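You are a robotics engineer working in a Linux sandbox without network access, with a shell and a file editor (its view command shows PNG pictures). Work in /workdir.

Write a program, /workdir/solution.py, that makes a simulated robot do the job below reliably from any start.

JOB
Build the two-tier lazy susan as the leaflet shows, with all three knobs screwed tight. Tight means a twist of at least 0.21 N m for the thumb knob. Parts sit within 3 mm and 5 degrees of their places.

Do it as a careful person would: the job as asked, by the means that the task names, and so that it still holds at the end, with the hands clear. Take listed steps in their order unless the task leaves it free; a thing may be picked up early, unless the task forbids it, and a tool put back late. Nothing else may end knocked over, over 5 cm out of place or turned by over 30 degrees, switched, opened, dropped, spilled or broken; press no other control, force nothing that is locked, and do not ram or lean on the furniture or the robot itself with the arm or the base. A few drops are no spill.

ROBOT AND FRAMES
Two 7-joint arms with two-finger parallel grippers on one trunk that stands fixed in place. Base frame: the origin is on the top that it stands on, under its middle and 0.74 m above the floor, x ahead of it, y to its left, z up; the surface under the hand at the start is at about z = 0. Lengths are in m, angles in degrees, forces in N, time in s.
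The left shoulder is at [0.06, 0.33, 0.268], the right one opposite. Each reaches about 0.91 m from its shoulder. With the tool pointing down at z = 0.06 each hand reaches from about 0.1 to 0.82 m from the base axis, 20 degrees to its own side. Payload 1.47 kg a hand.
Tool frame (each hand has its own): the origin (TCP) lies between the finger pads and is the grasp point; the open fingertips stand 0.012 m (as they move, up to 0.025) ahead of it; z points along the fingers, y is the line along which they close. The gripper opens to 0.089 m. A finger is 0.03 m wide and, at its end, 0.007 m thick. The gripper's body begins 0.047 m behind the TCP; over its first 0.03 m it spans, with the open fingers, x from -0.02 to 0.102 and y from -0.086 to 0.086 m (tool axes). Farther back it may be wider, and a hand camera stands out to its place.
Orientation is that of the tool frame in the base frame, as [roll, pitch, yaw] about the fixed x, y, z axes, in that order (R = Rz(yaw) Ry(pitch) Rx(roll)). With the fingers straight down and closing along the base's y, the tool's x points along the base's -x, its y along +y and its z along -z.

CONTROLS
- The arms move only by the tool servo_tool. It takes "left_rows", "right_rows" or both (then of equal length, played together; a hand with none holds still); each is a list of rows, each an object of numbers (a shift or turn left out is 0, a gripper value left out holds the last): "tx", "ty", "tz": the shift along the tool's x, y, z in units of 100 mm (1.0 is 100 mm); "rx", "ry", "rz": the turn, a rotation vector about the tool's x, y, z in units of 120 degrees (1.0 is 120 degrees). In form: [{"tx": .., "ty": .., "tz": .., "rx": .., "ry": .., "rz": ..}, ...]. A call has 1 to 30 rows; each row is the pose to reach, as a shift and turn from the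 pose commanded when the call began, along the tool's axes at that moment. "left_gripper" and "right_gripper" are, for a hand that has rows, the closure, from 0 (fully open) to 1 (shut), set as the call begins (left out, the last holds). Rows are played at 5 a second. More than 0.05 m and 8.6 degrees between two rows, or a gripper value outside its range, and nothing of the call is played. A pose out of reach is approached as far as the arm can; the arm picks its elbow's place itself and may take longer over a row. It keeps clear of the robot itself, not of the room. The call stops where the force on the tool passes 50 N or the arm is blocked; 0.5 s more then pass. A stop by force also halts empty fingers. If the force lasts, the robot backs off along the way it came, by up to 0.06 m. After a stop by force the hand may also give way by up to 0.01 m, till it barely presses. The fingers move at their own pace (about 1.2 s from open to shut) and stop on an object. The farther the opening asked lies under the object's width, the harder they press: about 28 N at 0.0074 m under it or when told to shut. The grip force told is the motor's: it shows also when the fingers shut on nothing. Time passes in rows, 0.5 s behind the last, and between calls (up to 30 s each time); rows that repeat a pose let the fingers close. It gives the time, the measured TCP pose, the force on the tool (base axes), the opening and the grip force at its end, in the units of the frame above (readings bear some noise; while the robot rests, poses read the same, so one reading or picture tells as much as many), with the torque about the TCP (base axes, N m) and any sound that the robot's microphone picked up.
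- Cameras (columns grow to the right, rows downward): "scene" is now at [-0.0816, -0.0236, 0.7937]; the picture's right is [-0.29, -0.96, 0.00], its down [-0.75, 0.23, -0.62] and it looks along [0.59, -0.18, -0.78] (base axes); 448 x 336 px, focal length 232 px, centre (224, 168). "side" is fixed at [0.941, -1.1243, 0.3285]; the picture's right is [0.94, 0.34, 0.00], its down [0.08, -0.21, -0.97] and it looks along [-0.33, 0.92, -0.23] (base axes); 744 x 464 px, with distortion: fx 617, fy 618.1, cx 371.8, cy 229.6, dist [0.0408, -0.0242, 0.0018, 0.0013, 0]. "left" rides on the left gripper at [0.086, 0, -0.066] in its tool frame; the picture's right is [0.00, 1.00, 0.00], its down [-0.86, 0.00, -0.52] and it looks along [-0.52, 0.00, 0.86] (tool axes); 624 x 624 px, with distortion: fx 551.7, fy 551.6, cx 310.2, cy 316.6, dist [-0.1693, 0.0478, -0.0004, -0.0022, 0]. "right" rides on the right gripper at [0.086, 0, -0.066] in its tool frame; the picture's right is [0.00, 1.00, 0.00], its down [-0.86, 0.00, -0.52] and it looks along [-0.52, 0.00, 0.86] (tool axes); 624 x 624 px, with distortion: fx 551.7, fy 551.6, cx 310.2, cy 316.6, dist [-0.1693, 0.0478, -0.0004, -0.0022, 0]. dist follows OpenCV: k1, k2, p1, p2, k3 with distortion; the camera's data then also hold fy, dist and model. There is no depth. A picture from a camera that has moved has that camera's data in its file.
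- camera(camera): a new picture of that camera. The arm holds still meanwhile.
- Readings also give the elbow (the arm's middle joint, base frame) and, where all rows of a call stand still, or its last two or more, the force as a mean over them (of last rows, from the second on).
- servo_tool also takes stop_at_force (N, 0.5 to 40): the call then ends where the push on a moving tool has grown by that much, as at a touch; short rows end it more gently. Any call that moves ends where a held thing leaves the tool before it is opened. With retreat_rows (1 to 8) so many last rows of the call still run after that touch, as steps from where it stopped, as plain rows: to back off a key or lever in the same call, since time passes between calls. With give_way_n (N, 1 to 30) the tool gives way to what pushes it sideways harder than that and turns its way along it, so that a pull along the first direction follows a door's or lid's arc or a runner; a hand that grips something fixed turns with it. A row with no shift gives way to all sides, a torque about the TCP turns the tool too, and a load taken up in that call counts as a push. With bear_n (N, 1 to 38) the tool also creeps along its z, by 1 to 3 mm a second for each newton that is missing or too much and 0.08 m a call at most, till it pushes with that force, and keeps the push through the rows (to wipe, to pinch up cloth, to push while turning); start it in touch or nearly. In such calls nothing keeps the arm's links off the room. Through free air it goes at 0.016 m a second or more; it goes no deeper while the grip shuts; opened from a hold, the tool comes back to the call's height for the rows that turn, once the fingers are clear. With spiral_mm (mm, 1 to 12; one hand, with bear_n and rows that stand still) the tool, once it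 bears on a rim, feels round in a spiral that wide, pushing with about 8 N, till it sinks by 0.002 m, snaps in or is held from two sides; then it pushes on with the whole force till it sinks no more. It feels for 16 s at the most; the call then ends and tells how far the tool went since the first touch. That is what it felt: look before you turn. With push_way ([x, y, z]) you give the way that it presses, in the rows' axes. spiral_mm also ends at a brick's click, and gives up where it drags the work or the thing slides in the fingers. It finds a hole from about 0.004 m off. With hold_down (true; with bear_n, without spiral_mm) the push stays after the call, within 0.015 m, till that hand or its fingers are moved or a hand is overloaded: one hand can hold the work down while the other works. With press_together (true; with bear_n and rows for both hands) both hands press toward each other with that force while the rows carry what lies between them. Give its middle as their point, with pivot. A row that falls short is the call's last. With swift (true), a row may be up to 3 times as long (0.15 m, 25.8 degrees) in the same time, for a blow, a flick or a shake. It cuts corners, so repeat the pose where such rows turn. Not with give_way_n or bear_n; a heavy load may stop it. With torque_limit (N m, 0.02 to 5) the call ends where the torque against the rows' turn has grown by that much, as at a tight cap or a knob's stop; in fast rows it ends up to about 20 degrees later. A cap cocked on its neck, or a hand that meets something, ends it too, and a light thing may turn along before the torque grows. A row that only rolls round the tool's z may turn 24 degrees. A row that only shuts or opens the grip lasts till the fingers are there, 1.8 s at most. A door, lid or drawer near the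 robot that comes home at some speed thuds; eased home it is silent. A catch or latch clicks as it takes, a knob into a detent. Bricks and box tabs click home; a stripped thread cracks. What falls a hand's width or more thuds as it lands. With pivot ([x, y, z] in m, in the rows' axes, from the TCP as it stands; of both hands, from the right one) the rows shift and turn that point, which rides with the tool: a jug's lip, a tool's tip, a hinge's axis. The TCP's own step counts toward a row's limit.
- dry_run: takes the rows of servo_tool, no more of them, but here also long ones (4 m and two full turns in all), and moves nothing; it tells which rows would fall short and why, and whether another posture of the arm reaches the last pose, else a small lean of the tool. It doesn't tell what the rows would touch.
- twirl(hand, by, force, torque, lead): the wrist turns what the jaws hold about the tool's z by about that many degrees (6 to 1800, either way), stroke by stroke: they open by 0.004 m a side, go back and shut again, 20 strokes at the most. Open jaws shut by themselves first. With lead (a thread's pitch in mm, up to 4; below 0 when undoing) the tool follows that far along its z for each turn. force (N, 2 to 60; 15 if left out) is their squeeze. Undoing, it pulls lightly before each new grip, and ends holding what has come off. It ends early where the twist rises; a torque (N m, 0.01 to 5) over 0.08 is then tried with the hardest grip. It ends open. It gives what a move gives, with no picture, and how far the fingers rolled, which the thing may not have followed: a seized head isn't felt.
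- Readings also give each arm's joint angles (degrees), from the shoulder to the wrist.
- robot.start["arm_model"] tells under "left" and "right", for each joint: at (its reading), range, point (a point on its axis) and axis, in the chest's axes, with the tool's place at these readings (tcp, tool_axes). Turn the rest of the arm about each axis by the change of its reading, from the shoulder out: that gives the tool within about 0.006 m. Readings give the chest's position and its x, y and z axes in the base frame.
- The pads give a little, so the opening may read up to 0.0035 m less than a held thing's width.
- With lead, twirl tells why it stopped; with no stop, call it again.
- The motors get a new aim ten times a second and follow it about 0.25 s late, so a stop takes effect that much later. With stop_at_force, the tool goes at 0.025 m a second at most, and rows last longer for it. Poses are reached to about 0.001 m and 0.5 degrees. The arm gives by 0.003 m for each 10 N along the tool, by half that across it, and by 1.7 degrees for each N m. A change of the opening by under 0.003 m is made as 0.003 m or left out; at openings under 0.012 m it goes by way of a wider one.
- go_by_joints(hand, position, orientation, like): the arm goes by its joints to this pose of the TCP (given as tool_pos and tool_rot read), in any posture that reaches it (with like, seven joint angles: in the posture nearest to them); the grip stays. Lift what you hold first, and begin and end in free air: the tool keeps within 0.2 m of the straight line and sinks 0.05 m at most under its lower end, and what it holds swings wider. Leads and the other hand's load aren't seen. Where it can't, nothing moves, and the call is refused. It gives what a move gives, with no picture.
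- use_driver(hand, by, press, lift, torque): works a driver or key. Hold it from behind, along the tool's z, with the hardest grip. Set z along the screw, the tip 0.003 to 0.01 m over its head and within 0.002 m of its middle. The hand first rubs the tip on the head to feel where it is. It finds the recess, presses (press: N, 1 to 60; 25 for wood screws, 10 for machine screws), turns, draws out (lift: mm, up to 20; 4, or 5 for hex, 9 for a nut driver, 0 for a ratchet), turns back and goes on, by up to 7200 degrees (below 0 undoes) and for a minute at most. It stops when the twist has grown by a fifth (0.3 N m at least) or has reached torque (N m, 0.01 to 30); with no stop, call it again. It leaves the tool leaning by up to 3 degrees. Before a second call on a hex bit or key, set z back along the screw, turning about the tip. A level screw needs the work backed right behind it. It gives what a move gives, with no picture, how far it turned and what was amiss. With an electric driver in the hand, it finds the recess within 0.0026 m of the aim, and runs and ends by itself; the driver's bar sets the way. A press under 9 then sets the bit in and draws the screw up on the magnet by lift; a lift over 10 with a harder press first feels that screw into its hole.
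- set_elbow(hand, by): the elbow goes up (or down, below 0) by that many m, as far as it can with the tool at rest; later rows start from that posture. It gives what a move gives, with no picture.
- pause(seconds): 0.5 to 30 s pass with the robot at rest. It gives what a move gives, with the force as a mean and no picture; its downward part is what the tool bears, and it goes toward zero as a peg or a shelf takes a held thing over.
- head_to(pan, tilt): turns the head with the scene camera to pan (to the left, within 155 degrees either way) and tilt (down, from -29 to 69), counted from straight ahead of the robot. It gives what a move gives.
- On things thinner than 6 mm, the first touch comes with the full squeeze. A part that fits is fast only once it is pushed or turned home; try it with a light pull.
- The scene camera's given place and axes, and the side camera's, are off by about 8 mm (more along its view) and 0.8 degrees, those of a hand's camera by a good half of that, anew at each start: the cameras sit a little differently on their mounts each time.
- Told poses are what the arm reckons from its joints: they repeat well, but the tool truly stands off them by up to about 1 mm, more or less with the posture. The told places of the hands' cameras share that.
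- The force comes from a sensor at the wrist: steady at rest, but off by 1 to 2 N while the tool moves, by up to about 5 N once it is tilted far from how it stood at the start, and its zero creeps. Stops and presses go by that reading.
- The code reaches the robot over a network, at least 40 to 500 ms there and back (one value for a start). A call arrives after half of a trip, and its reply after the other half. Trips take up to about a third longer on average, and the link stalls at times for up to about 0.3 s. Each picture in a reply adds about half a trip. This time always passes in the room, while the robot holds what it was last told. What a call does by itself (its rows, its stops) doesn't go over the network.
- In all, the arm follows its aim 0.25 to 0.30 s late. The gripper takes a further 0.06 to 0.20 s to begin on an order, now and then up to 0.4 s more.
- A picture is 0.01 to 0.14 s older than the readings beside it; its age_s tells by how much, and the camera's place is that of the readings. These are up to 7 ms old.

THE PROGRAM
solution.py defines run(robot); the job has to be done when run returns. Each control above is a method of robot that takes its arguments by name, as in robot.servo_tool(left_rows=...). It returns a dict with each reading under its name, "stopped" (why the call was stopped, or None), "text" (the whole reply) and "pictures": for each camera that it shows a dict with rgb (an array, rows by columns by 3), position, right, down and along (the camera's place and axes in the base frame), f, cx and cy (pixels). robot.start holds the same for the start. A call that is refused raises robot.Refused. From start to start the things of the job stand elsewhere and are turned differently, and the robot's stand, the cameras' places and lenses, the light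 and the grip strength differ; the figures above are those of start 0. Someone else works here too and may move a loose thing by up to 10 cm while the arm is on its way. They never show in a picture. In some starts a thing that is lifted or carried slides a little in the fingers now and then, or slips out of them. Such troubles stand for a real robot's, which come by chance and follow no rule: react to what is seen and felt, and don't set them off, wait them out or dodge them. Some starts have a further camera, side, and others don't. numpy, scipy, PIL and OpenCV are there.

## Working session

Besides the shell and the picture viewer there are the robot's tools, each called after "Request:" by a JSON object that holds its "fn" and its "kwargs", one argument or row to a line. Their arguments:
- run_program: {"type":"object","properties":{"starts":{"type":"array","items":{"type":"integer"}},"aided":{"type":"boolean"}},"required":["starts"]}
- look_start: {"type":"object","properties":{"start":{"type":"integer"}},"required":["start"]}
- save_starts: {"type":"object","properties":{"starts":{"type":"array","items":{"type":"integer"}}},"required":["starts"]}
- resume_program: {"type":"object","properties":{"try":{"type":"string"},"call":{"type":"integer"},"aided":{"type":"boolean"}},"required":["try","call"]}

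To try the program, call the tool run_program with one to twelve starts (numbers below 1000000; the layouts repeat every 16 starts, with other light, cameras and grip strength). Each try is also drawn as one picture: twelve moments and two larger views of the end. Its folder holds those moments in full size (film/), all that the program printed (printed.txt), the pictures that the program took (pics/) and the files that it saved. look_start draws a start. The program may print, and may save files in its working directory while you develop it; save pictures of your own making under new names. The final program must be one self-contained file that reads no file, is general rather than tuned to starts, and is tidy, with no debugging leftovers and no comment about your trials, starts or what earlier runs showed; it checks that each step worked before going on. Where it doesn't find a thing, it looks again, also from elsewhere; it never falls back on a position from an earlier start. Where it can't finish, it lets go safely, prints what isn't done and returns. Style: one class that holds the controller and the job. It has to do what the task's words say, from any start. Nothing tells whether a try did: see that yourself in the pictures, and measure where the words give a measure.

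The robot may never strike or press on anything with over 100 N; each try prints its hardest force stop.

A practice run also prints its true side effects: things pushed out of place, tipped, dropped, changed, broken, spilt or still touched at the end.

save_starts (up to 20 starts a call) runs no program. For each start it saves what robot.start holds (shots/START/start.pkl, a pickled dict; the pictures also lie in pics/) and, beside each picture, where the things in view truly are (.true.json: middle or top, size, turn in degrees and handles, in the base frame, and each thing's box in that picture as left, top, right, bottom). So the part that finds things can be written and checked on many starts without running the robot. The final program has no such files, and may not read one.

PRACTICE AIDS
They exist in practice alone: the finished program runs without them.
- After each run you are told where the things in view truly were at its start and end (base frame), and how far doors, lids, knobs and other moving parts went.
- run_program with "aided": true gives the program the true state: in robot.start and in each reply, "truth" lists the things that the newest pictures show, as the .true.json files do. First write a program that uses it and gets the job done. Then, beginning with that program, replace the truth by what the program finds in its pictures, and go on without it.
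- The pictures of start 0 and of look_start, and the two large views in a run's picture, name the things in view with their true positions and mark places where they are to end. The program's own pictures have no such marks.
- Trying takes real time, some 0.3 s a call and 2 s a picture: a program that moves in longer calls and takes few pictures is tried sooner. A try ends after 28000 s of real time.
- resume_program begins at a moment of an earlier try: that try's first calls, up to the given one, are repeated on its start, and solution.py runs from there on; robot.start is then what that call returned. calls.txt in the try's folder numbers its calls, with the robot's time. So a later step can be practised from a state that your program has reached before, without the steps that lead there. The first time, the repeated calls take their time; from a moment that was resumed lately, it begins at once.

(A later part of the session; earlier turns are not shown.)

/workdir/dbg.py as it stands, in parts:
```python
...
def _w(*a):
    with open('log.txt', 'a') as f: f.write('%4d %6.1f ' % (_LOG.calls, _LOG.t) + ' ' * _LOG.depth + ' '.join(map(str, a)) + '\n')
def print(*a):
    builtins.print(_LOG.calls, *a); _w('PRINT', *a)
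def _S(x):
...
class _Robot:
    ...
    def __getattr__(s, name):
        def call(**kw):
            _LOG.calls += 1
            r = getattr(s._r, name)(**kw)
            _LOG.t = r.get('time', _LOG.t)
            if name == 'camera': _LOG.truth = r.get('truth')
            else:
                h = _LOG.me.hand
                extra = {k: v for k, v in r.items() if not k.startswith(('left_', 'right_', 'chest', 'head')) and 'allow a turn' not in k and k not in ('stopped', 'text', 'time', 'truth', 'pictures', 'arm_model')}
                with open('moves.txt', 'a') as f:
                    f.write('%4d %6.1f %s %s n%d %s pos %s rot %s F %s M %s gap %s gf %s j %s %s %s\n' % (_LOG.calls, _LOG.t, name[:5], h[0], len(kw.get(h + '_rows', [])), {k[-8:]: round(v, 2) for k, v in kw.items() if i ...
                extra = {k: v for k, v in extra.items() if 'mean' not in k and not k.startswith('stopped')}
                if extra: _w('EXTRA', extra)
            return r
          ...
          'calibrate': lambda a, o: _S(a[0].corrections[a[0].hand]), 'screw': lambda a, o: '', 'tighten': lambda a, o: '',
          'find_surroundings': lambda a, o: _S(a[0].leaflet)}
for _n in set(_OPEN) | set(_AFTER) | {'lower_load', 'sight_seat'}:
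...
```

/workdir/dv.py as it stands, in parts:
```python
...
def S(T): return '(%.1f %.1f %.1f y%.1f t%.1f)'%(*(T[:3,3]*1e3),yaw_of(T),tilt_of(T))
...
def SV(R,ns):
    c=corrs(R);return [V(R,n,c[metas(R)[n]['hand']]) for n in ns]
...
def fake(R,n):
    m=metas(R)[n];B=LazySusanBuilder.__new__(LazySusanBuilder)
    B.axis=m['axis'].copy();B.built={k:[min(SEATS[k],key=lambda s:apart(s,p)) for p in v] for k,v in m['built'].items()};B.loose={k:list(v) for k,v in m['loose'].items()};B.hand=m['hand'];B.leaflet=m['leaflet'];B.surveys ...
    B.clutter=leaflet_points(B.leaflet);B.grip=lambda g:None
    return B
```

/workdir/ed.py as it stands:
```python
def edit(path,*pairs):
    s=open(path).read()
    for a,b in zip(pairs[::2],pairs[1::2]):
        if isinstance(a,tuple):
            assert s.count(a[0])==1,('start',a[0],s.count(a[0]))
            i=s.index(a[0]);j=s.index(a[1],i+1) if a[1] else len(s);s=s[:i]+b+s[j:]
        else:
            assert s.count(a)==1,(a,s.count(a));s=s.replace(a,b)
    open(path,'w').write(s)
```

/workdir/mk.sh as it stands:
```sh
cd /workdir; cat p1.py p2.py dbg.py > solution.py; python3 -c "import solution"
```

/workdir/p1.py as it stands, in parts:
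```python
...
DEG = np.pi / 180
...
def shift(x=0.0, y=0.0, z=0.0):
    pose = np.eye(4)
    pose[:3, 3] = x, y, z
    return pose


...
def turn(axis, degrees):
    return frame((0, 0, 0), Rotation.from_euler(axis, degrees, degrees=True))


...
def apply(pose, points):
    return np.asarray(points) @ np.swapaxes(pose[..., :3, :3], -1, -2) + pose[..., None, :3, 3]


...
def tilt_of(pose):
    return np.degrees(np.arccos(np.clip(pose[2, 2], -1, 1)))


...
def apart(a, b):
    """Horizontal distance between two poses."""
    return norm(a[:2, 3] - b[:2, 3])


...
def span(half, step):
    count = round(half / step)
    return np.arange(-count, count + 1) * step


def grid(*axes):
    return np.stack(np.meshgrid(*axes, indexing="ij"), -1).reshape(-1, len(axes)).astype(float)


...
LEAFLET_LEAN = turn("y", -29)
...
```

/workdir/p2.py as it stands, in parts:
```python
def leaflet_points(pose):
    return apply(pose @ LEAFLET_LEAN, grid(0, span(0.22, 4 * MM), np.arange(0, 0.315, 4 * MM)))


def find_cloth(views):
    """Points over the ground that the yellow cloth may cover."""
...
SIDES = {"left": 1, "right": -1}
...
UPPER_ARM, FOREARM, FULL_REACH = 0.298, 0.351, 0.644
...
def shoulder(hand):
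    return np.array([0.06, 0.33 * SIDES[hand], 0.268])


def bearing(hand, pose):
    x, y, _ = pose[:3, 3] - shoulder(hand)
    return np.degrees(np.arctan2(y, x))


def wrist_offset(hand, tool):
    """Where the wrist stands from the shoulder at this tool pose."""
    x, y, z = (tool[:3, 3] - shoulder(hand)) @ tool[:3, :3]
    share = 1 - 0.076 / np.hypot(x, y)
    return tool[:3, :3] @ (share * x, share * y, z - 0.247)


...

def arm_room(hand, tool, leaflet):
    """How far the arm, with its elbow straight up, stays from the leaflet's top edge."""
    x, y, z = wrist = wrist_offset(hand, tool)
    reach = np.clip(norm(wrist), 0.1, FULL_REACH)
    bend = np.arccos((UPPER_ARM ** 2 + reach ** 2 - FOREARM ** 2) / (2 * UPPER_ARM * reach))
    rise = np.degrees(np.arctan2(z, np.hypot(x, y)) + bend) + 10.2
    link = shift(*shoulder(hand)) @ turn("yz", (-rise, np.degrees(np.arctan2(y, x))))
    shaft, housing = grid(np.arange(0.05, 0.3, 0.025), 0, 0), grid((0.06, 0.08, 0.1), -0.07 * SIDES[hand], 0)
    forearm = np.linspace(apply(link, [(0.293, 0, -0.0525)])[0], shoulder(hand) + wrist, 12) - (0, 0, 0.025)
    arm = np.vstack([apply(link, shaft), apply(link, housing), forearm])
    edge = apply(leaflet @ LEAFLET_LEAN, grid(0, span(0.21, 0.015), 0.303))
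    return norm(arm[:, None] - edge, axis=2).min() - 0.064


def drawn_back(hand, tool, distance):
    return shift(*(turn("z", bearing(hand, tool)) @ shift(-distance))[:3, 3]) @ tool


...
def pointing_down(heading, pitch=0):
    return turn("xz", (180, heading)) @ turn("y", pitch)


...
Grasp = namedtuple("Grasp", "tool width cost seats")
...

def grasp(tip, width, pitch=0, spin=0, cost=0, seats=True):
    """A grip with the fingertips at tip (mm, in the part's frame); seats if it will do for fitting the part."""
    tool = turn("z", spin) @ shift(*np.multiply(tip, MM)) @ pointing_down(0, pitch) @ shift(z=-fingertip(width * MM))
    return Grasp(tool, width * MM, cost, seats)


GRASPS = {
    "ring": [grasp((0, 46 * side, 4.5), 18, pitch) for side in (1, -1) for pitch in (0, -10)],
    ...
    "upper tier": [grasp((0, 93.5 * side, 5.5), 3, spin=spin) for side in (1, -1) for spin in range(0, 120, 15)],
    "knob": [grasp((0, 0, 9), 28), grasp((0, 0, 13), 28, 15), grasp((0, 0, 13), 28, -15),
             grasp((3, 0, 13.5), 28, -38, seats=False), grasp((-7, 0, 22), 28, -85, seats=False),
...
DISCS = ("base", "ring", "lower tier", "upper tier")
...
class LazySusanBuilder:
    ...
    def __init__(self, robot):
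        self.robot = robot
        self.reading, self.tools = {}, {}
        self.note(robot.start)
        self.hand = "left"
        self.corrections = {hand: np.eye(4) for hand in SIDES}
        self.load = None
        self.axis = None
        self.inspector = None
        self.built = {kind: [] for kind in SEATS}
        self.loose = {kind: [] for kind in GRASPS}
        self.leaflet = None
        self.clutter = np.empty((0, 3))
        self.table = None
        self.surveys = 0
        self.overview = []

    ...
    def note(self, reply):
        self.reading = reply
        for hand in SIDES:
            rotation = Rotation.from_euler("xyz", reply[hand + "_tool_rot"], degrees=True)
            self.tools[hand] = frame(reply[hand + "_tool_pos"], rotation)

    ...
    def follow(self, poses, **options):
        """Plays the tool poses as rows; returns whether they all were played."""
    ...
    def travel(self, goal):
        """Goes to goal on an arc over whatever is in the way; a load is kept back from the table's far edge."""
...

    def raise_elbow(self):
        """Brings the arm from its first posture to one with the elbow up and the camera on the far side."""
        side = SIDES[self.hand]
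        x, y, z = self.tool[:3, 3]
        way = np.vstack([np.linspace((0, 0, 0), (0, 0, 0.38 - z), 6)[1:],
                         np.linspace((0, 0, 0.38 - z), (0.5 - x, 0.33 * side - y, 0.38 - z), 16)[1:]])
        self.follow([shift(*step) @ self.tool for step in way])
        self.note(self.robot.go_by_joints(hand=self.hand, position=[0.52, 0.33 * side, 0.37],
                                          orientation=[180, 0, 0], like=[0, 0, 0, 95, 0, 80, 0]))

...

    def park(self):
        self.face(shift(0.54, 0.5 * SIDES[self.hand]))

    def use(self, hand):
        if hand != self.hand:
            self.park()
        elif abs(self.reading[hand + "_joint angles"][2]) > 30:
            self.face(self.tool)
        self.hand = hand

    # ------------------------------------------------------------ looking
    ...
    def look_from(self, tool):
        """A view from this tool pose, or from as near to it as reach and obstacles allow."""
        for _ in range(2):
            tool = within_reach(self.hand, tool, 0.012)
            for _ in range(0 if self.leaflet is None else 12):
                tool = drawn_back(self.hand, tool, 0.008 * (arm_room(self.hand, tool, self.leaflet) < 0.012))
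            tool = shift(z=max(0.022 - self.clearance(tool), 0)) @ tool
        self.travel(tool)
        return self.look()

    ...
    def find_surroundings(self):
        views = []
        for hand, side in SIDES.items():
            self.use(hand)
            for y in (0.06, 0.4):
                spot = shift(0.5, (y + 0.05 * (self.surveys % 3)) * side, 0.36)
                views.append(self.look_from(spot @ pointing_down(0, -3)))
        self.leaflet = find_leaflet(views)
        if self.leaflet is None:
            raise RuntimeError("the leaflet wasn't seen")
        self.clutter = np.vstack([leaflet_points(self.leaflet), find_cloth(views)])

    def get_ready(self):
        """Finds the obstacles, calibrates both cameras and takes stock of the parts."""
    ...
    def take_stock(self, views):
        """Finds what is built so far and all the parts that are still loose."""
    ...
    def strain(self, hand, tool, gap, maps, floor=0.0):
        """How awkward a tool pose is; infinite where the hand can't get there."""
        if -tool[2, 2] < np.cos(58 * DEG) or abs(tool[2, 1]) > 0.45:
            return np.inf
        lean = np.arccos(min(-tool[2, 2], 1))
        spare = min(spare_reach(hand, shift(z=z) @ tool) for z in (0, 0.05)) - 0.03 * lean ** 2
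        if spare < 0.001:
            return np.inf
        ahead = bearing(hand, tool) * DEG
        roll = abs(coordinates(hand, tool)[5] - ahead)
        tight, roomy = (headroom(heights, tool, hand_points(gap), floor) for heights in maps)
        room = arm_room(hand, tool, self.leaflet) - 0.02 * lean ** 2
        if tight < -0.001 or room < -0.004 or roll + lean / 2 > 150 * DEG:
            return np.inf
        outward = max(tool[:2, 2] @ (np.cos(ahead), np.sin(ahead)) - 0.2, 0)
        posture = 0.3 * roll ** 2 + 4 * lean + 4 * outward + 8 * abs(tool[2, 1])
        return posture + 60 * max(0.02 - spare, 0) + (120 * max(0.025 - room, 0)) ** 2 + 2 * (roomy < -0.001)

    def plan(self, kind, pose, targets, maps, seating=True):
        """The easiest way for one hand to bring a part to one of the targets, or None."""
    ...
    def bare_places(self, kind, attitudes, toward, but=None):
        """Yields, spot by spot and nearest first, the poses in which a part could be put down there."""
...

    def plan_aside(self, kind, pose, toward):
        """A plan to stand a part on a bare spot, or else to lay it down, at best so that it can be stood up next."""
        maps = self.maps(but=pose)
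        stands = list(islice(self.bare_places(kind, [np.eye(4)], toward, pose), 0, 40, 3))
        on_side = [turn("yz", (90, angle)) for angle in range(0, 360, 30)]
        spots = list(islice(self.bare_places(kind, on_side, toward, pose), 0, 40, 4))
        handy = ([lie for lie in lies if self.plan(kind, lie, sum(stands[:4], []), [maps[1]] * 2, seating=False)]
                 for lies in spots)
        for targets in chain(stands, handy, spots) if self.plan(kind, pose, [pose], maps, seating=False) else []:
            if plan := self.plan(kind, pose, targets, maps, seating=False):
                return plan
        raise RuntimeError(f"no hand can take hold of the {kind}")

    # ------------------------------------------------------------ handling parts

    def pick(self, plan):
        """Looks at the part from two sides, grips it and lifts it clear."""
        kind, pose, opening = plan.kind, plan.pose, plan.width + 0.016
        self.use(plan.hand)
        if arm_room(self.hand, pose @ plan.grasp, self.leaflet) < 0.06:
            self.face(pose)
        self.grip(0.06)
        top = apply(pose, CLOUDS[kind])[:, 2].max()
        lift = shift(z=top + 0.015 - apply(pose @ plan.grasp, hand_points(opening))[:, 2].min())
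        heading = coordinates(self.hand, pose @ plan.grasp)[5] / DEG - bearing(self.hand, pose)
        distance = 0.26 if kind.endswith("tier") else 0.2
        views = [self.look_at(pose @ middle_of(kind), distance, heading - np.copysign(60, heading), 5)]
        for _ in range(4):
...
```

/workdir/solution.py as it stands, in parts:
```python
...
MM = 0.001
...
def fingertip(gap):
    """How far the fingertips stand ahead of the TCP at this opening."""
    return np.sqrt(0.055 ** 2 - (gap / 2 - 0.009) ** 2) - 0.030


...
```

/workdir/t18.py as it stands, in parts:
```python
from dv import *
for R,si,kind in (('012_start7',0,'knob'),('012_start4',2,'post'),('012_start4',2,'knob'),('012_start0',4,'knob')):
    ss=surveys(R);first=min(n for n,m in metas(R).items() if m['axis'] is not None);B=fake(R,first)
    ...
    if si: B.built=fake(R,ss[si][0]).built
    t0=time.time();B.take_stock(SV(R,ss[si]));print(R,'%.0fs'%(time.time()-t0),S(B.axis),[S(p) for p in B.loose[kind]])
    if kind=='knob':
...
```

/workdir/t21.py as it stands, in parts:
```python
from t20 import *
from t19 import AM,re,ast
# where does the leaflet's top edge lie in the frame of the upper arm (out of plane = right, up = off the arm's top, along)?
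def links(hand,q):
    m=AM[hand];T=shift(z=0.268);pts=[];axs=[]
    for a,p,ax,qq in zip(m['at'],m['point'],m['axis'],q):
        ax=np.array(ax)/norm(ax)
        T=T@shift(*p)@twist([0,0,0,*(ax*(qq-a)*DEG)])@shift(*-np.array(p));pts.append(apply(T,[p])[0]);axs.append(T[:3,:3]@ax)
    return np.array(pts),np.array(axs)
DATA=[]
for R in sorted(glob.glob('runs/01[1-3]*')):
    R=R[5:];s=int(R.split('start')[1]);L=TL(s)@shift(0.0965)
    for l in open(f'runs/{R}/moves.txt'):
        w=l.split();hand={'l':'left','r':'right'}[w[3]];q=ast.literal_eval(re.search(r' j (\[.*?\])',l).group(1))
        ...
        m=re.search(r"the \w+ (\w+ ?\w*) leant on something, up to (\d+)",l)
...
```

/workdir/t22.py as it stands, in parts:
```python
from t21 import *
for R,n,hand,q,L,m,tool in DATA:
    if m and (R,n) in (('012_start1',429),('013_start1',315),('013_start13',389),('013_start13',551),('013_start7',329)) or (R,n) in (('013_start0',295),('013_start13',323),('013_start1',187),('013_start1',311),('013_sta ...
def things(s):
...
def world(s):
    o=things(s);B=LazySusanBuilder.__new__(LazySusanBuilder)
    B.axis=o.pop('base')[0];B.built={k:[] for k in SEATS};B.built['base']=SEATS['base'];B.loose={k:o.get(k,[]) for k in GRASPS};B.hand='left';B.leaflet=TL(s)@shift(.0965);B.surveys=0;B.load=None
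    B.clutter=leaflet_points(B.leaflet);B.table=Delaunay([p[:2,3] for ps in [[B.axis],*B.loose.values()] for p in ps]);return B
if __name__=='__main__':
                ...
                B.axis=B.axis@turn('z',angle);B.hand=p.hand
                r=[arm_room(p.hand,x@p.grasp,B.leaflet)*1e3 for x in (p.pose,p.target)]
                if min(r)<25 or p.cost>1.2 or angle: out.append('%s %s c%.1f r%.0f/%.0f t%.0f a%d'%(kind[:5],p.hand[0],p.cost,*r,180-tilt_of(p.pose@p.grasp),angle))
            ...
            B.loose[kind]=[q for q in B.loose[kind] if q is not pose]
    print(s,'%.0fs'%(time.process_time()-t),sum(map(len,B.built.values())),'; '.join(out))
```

View /tmp/a.png

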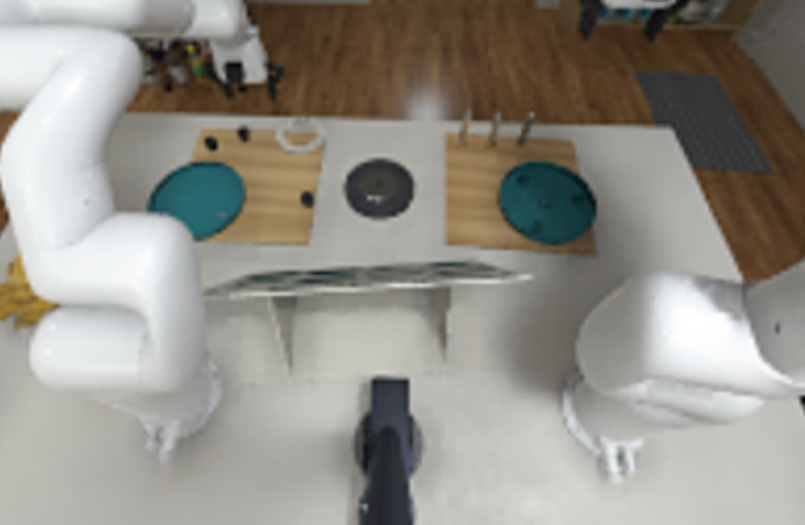

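```bash
cd /workdir && python3 - <<'E'
from ed import edit
edit('p2.py',
("def arm_room(hand, tool, leaflet):","def drawn_back"),'''def arm_shape(hand, tool, swivel):
    """Heading of the shoulder joint and frame of the upper arm, with the elbow swung by swivel to the right."""
    x, y, z = wrist = wrist_offset(hand, tool)
    reach = np.clip(norm(wrist), 0.1, FULL_REACH)
    bend = np.arccos((UPPER_ARM ** 2 + reach ** 2 - FOREARM ** 2) / (2 * UPPER_ARM * reach)) + 10.2 * DEG
    raised = turn("yxy", (-bend / DEG, swivel, -np.arctan2(z, np.hypot(x, y)) / DEG))
    ahead = np.arctan2(y, x) / DEG
    heading = ahead + np.arctan2(raised[1, 0], max(raised[0, 0], 0.05)) / DEG
    return heading, shift(*shoulder(hand)) @ turn("z", ahead) @ raised


def arm_room(hand, tool, swivel, leaflet):
    """How far the arm stays from the leaflet's top edge. The upper arm's housing bulges to the right."""
    heading, upper = arm_shape(hand, tool, swivel)
    shaft = apply(upper, grid(np.arange(12) * 0.025, 0, 0))
    housing = shaft[:7] - np.outer([0.075] * 5 + [0.06, 0.04], turn("z", heading)[:3, 1])
    forearm = np.linspace(apply(upper, [(0.293, 0, -0.0525)])[0], shoulder(hand) + wrist_offset(hand, tool), 12)
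    radii = np.r_[0.05, 0.054, 0.058, [0.062] * 16, [0.08] * 12]
    edge = apply(leaflet @ LEAFLET_LEAN, grid(0, span(0.21, 0.015), 0.303))
    return (norm(edge[:, None] - np.vstack([housing, shaft, forearm]), axis=2) - radii).min()


def reaching(hand, ahead, radius, height):
    """The tool pose that points down at this bearing and distance from the shoulder."""
    return shift(*shoulder(hand)[:2], height) @ turn("z", ahead) @ shift(radius) @ pointing_down(0)


def best_swivel(hand, leaflet):
    """The least swing of the elbow that keeps the shoulder off the leaflet over the arm's half of the table."""
    tools = [reaching(hand, ahead, 0.53, 0.04) for ahead in range(-30, 40, 15)]
    return max((0, 12, 20), key=lambda swivel: min(0.008, *(arm_room(hand, tool, swivel, leaflet) for tool in tools)))


''',
"        self.leaflet = None\n","        self.leaflet = None\n        self.swivels = {\"left\": 12, \"right\": 0}\n",
('    def raise_elbow(self):','    def park(self):'),'''    def room(self, hand, tool):
        return np.inf if self.leaflet is None else arm_room(hand, tool, self.swivels[hand], self.leaflet)

    def shoulder_angle(self, tool):
        return -SIDES[self.hand] * arm_shape(self.hand, tool, self.swivels[self.hand])[0]

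    def set_posture(self, ahead, height):
        """Takes the arm by its joints to the working posture: elbow up, camera on the far side."""
        tool = reaching(self.hand, ahead, 0.51, height)
        first = self.shoulder_angle(tool)
        like = np.array([first, 8, -SIDES[self.hand] * ahead - first, 95, 0, 79, 0])
        self.note(self.robot.go_by_joints(hand=self.hand, position=tool[:3, 3].tolist(),
                                          orientation=[180, 0, float(ahead)], like=like.tolist()))

    def raise_elbow(self):
        """Brings the arm from its first posture to the working one."""
        x, y, z = self.tool[:3, 3]
        way = np.vstack([np.linspace((0, 0, 0), (0, 0, 0.38 - z), 6)[1:],
                         np.linspace((0, 0, 0.38 - z), (0.5 - x, 0.33 * SIDES[self.hand] - y, 0.38 - z), 16)[1:]])
        self.follow([shift(*step) @ self.tool for step in way])
        self.set_posture(0, 0.36)

    def face(self, spot):
        """Swings the raised hand round toward spot and restores the working posture."""
        ahead = bearing(self.hand, spot)
        self.travel(reaching(self.hand, ahead, 0.51, 0.32))
        with suppress(self.robot.Refused):
            self.set_posture(ahead, 0.32)

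''',
'''abs(self.reading[hand + "_joint angles"][2]) > 30''','''abs(self.reading[hand + "_joint angles"][0] - self.shoulder_angle(self.tool)) > 25''',
'''            for _ in range(0 if self.leaflet is None else 12):
                tool = drawn_back(self.hand, tool, 0.008 * (arm_room(self.hand, tool, self.leaflet) < 0.012))
''','''            tool = max((drawn_back(self.hand, tool, distance) for distance in np.arange(9) * 0.008),
                       key=lambda option: min(self.room(self.hand, option), 0.01))
''',
"if arm_room(self.hand, pose @ plan.grasp, self.leaflet) < 0.06:","if self.room(self.hand, pose @ plan.grasp) < 0.05:",
"room = arm_room(hand, tool, self.leaflet) - 0.02","room = self.room(hand, tool) - 0.02",
'''        self.clutter = np.vstack([leaflet_points(self.leaflet), find_cloth(views)])
''','''        self.clutter = np.vstack([leaflet_points(self.leaflet), find_cloth(views)])
        self.swivels = {hand: best_swivel(hand, self.leaflet) for hand in SIDES}
''',
'''        if hand != self.hand:
            self.park()
        elif abs(''','''        """Makes this the working hand, with the other one parked."""
        if hand != self.hand:
            self.park()
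        self.hand = hand
        if abs(''',
'''            self.face(self.tool)
        self.hand = hand
''','''            self.face(self.tool)
''')
edit('t22.py',"arm_room(hand,tool,L)","arm_room(hand,tool,0,L)","arm_room(p.hand,x@p.grasp,B.leaflet)","B.room(p.hand,x@p.grasp)","B.clutter=leaflet_points(B.leaflet);","B.clutter=leaflet_points(B.leaflet);B.swivels={h:best_swivel(h,B.leaflet) for h in SIDES};","print(s,'%.0fs'%(time.process_time()-t)","print(s,list(B.swivels.values())",
"for R,n,hand,q,L,m,tool in DATA:","for R,n,hand,q,L,m,tool in DATA if __name__=='__main__' else []:")
edit('dv.py',"B.grip=lambda g:None","B.grip=lambda g:None;B.swivels={h:best_swivel(h,B.leaflet) for h in SIDES}")
edit('dbg.py',"'find_surroundings': lambda a, o: _S(a[0].leaflet)","'find_surroundings': lambda a, o: _S(a[0].leaflet) + _S(a[0].swivels)",
"and not k.startswith('stopped')}","and not k.startswith('stopped') and 'so far' not in k}",
"if extra: _w('EXTRA', extra)","if extra: (print if any('leant' in k for k in extra) else _w)('EXTRA', extra)")
E
python3 t22.py; python3 t18.py
```

```text
012_start1 429 [10, 62, -46] ('upper arm', '10') 5
013_start0 295 [18, 65, 47] None -8
013_start1 12 [-18, 6, -1] None 47
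013_start1 187 [26, 52, 9] None 21
013_start1 311 [-20, 50, 4] None 7
013_start1 315 [-20, 52, 4] ('upper arm', '5') 4
013_start13 323 [23, 74, -6] None -6
013_start13 389 [74, 72, -13] ('forearm', '37') -53
013_start13 551 [76, 64, -15] ('upper arm', '13') -14
013_start7 64 [-21, 6, 2] None 14
013_start7 329 [30, 61, -16] ('upper arm', '31') -5
0 [0, 0] 10 knob l c2.4 r168/96 t15 a0; knob r c1.6 r17/48 t0 a0
1 [0, 0] 10 post l c0.6 r19/58 t0 a0; post r c3.8 r170/62 t20 a0; knob l c3.2 r19/58 t15 a0; knob l c3.7 r17/58 t15 a0
2 [0, 0] 10 knob r c2.6 r25/52 t0 a0
3 [0, 0] 10 
4 [0, 0] 10 knob l c1.5 r72/69 t0 a0
5 [0, 0] 10 post r c1.4 r63/37 t10 a0; knob l c2.4 r142/143 t15 a0
7 [0, 0] 9 upper r c0.1 r25/85 t0 a0; knob l c0.9 r20/74 t0 a0; knob NONE t180
8 [0, 0] 10 knob l c0.6 r19/76 t0 a0
9 [0, 0] 10 
10 [0, 0] 10 upper r c0.1 r24/84 t0 a0; knob r c5.5 r19/64 t15 a0
11 [0, 0] 10 knob r c2.9 r32/58 t15 a0
12 [20, 0] 10 ring l c0.2 r22/25 t0 a0; knob l c0.0 r24/35 t0 a0; knob l c0.0 r24/33 t0 a0
13 [0, 0] 9 knob NONE t180
14 [0, 0] 10 
15 [0, 0] 10 
012_start7 31s (414.6 -44.6 1.7 y0.0 t0.0) ['(598.7 291.2 9.8 y0.0 t0.0)', '(537.3 70.4 2.1 y0.0 t0.0)', '(667.6 362.0 29.9 y180.0 t180.0)']
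  2s left 18.0 (659.9 348.6 42.1 y-120.0 t142.0) -> (467.3 307.4 22.1 y-120.0 t90.0) (456.7 313.4 37.5 y-30.0 t128.0)
  1s right 9.1 (485.9 291.3 39.2 y151.3 t164.2) -> (487.4 137.3 22.1 y30.0 t90.0) (475.3 158.2 39.8 y-60.0 t175.0)
  1s left 12.2 (470.8 165.9 40.4 y-60.0 t128.0) -> (480.0 150.0 9.0 y135.0 t0.0) (480.0 168.3 42.0 y90.0 t142.0)
012_start4 31s (551.3 -52.9 -0.3 y-0.0 t0.0) ['(635.6 -283.8 11.0 y7.5 t8.9)', '(618.4 -326.6 6.7 y40.3 t85.9)']
  0s right 10.3 (601.0 -248.6 34.4 y-87.7 t131.7) -> (540.0 -330.0 9.0 y-180.0 t0.0) (562.1 -330.0 90.6 y-0.0 t142.0)
012_start4 32s (551.3 -52.9 -0.3 y-0.0 t0.0) ['(646.4 310.6 8.5 y0.0 t0.0)', '(637.3 375.3 8.7 y0.0 t0.0)', '(602.7 106.8 12.3 y-60.6 t78.1)']
  1s left 7.1 (615.5 90.7 34.1 y115.1 t164.2) -> (552.7 172.7 22.1 y-120.0 t90.0) (531.8 184.7 39.8 y-30.0 t175.0)
  1s left 8.6 (524.1 189.2 40.4 y-30.0 t128.0) -> (510.0 180.0 9.0 y-180.0 t0.0) (527.6 175.3 42.0 y-15.0 t142.0)
012_start0 6s (540.0 -164.7 -0.3 y-0.0 t0.0) ['(510.4 -247.2 146.6 y-142.1 t93.5)', '(491.0 -199.3 161.7 y180.0 t180.0)']
   no hand can take hold of the knob 1s
  3s right 7.7 (505.8 -203.3 173.9 y-15.0 t142.0) -> (502.7 -372.7 22.1 y-30.0 t90.0) (496.6 -383.3 37.5 y60.0 t128.0)
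  1s right 4.6 (514.7 -351.8 39.8 y-120.0 t175.0) -> (552.7 -352.6 22.1 y120.0 t90.0) (531.8 -364.7 39.8 y30.0 t175.0)
  1s right 14.3 (524.1 -369.2 40.4 y30.0 t128.0) -> (510.0 -360.0 9.0 y150.0 t0.0) (527.6 -364.7 42.0 y-15.0 t142.0)
```

```bash
cd /workdir && python3 - <<'E'
from ed import edit
edit('p2.py',
('    def plan_aside(self','    # ------------------------------------------------------------ handling'),'''    def plan_aside(self, kind, pose, toward):
        """A plan to stand a part on a bare spot, or else to lay it down, at best so that it can be stood up next."""
        maps = self.maps(but=pose)
        on_side = [turn("yz", (90, angle)) for angle in range(0, 360, 30) if kind not in DISCS]
        stands = sum(islice(self.bare_places(kind, [np.eye(4)], toward, pose), 0, 45, 3), [])
        lies = sum(islice(self.bare_places(kind, on_side, toward, pose), 0, 45, 4), [])
        rated = []
        for plan in filter(None, (self.plan(kind, pose, [place], maps, seating=False) for place in stands + lies)):
            cost = plan.cost + 25 * apart(plan.target, toward)
            if tilt_of(plan.target) > 20:
                sequel = self.plan(kind, plan.target, stands[:4], [maps[1]] * 2, seating=False)
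                cost += 5 + sequel.cost if sequel else 22
            rated.append((cost, plan))
        if not rated:
            raise RuntimeError(f"no hand can take hold of the {kind}")
        return min(rated, key=lambda pair: pair[0])[1]

''',"room < -0.004","room < 0")
edit('t18.py',"('012_start7',0,'knob'),","('013_start13',1,'knob'),('013_start7',1,'knob'),","B.take_stock(SV(R,ss[si]));","B.axis=fake(R,ss[si][0]).axis;B.take_stock(SV(R,ss[si]));","('012_start4',2,'knob'),","")
E
python3 t18.py; python3 - <<'E'
from t22 import *
B=world(13);p=[q for q in B.loose['knob'] if tilt_of(q)>90][0];maps=B.maps(but=p)
for dz in (-.004,0,.003):
  for dx in (0,.003):
    q=shift(dx,0,dz)@p;pl=B.plan('knob',q,[q],maps,False);print(dz,dx,pl and ('%.1f'%pl.cost,S(q@pl.grasp)))
E
```

```text
013_start13 7s (491.3 -19.6 1.1 y43.3 t0.0) ['(716.0 389.8 29.9 y180.0 t180.0)']
  4s left 8.3 (712.0 374.9 42.1 y-105.0 t142.0) -> (510.0 314.7 22.1 y180.0 t90.0) (510.0 326.9 37.5 y-90.0 t128.0)
  4s left 1.8 (510.0 290.5 39.8 y90.0 t175.0) -> (517.4 287.3 22.1 y30.0 t90.0) (505.3 308.2 39.8 y-60.0 t175.0)
  4s left 7.5 (500.8 315.9 40.4 y-60.0 t128.0) -> (510.0 300.0 9.0 y60.0 t0.0) (527.6 295.3 42.0 y-15.0 t142.0)
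013_start7 8s (413.6 -44.4 0.7 y-61.8 t0.0) ['(667.6 360.7 32.0 y180.0 t180.0)', '(563.8 333.4 7.7 y0.0 t0.0)']
  3s left 12.9 (659.9 347.4 44.2 y-120.0 t142.0) -> (497.3 217.3 22.1 y-120.0 t90.0) (486.7 223.4 37.5 y-30.0 t128.0)
  3s right 5.6 (515.9 201.3 39.2 y151.3 t164.2) -> (502.7 192.7 22.1 y-150.0 t90.0) (514.7 171.8 39.8 y120.0 t175.0)
  4s right 8.7 (519.2 164.1 40.4 y120.0 t128.0) -> (510.0 180.0 9.0 y-15.0 t0.0) (519.1 164.2 42.0 y-60.0 t142.0)
012_start4 35s (551.3 -52.9 1.9 y14.1 t0.0) ['(635.6 -283.8 11.0 y7.5 t8.9)', '(618.4 -326.6 6.7 y40.3 t85.9)']
   no hand can take hold of the post 0s
012_start0 6s (540.0 -164.7 0.9 y-44.5 t0.0) ['(510.4 -247.2 146.6 y-142.1 t93.5)', '(491.0 -199.3 161.7 y180.0 t180.0)']
   no hand can take hold of the knob 1s
  7s right 7.7 (505.8 -203.3 173.9 y-15.0 t142.0) -> (502.7 -372.7 22.1 y-30.0 t90.0) (496.6 -383.3 37.5 y60.0 t128.0)
  3s right 2.9 (514.7 -351.8 39.8 y-120.0 t175.0) -> (547.4 -407.3 22.1 y150.0 t90.0) (535.3 -428.2 39.8 y60.0 t175.0)
  4s right 7.4 (530.8 -435.9 40.4 y60.0 t128.0) -> (510.0 -420.0 9.0 y135.0 t0.0) (525.8 -429.1 42.0 y-30.0 t142.0)
-0.004 0 ('0.0', '(717.0 391.0 38.0 y-2.0 t180.0)')
-0.004 0.003 ('0.0', '(720.0 391.0 38.0 y-2.0 t180.0)')
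0 0 ('0.0', '(717.0 391.0 42.0 y-2.0 t180.0)')
0 0.003 ('0.0', '(720.0 391.0 42.0 y-2.0 t180.0)')
0.003 0 ('0.0', '(717.0 391.0 45.0 y-2.0 t180.0)')
0.003 0.003 ('0.0', '(720.0 391.0 45.0 y-2.0 t180.0)')
```

```bash
cd /workdir && python3 - <<'E'
from ed import edit
edit('p2.py',
('def grasp(tip, width','GRASPS = {'),'''def grasp(tip, width, pitch=0, roll=0, spin=0, cost=0, seats=True):
    """A grip with the fingertips at tip (mm, in the part's frame); seats if it will do for fitting the part."""
    fingers = turn("z", spin) @ shift(*np.multiply(tip, MM)) @ pointing_down(0, pitch) @ turn("z", roll)
    return Grasp(fingers @ shift(z=-fingertip(width * MM)), width * MM, cost, seats)


''',
('    "knob": [grasp','}\nDISCS'),'''    "knob": [grasp((0, 0, 9), 28), grasp((0, 0, 13), 28, 15), grasp((0, 0, 13), 28, -15)]
            + [grasp((0, 0, 17), 28, cost=1, seats=False), grasp((3, 0, 13.5), 28, -38, seats=False)]
            + [grasp((-7, 0, 22), 28, -85, seats=False)]
            + [grasp((-4, 0, 15), 30, -90, roll, cost=2, seats=False) for roll in (90, -90)]
            + [grasp((0, 0, 7.5), 16, 142, seats=False), grasp((0, 0, 13), 16, 180, seats=False)],
''')
E
sed -i "s/('013_start13',1,'knob'),('013_start7',1,'knob'),('012_start4',2,'post'),//" t18.py; python3 t18.py; sh mk.sh; python3 -m pyflakes solution.py 2>/dev/null | head
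```

```text
Traceback (most recent call last):
  File "/workdir/t18.py", line 2, in <module>
    for R,si,kind in (('012_start0',4,'knob')):
        ^^^^^^^^^
ValueError: too many values to unpack (expected 3)
```

```bash
cd /workdir && wc -l p1.py p2.py dbg.py solution.py && cat t18.py
```

```text
   595 p1.py
   996 p2.py
    76 dbg.py
  1667 solution.py
  3334 total
from dv import *
for R,si,kind in (('012_start0',4,'knob')):
    ss=surveys(R);first=min(n for n,m in metas(R).items() if m['axis'] is not None);B=fake(R,first)
    B.table=Delaunay([pose[:2,3] for poses in [[B.axis],*B.loose.values()] for pose in poses])
    B.clutter=np.vstack([B.clutter]+[apply(pose,cloud([solid(12,0,12,sides=4)],4*MM)) for pose in B.loose['post']])
    if si: B.built=fake(R,ss[si][0]).built
    t0=time.time();B.axis=fake(R,ss[si][0]).axis;B.take_stock(SV(R,ss[si]));print(R,'%.0fs'%(time.time()-t0),S(B.axis),[S(p) for p in B.loose[kind]])
    if kind=='knob':
        for k in ('ring','lower tier','post','upper tier'): B.built[k]=SEATS[k];B.loose[k]=[]
    B.loose[kind]=[p for p in B.loose[kind] if tilt_of(p)>20]
    for p in list(B.loose[kind]):
        for step in range(3):
            t0=time.time()
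            try: pl=B.plan_aside(kind,p,shift(.5,p[1,3]))
            except RuntimeError as e: print('  ',e,'%.0fs'%(time.time()-t0));break
            print('  %.0fs'%(time.time()-t0),pl.hand,'%.1f'%pl.cost,S(p@pl.grasp),'->',S(pl.target),S(pl.target@pl.grasp))
            B.loose[kind]=[q for q in B.loose[kind] if q is not p]+[pl.target];p=pl.target
            if tilt_of(p)<5: break
```

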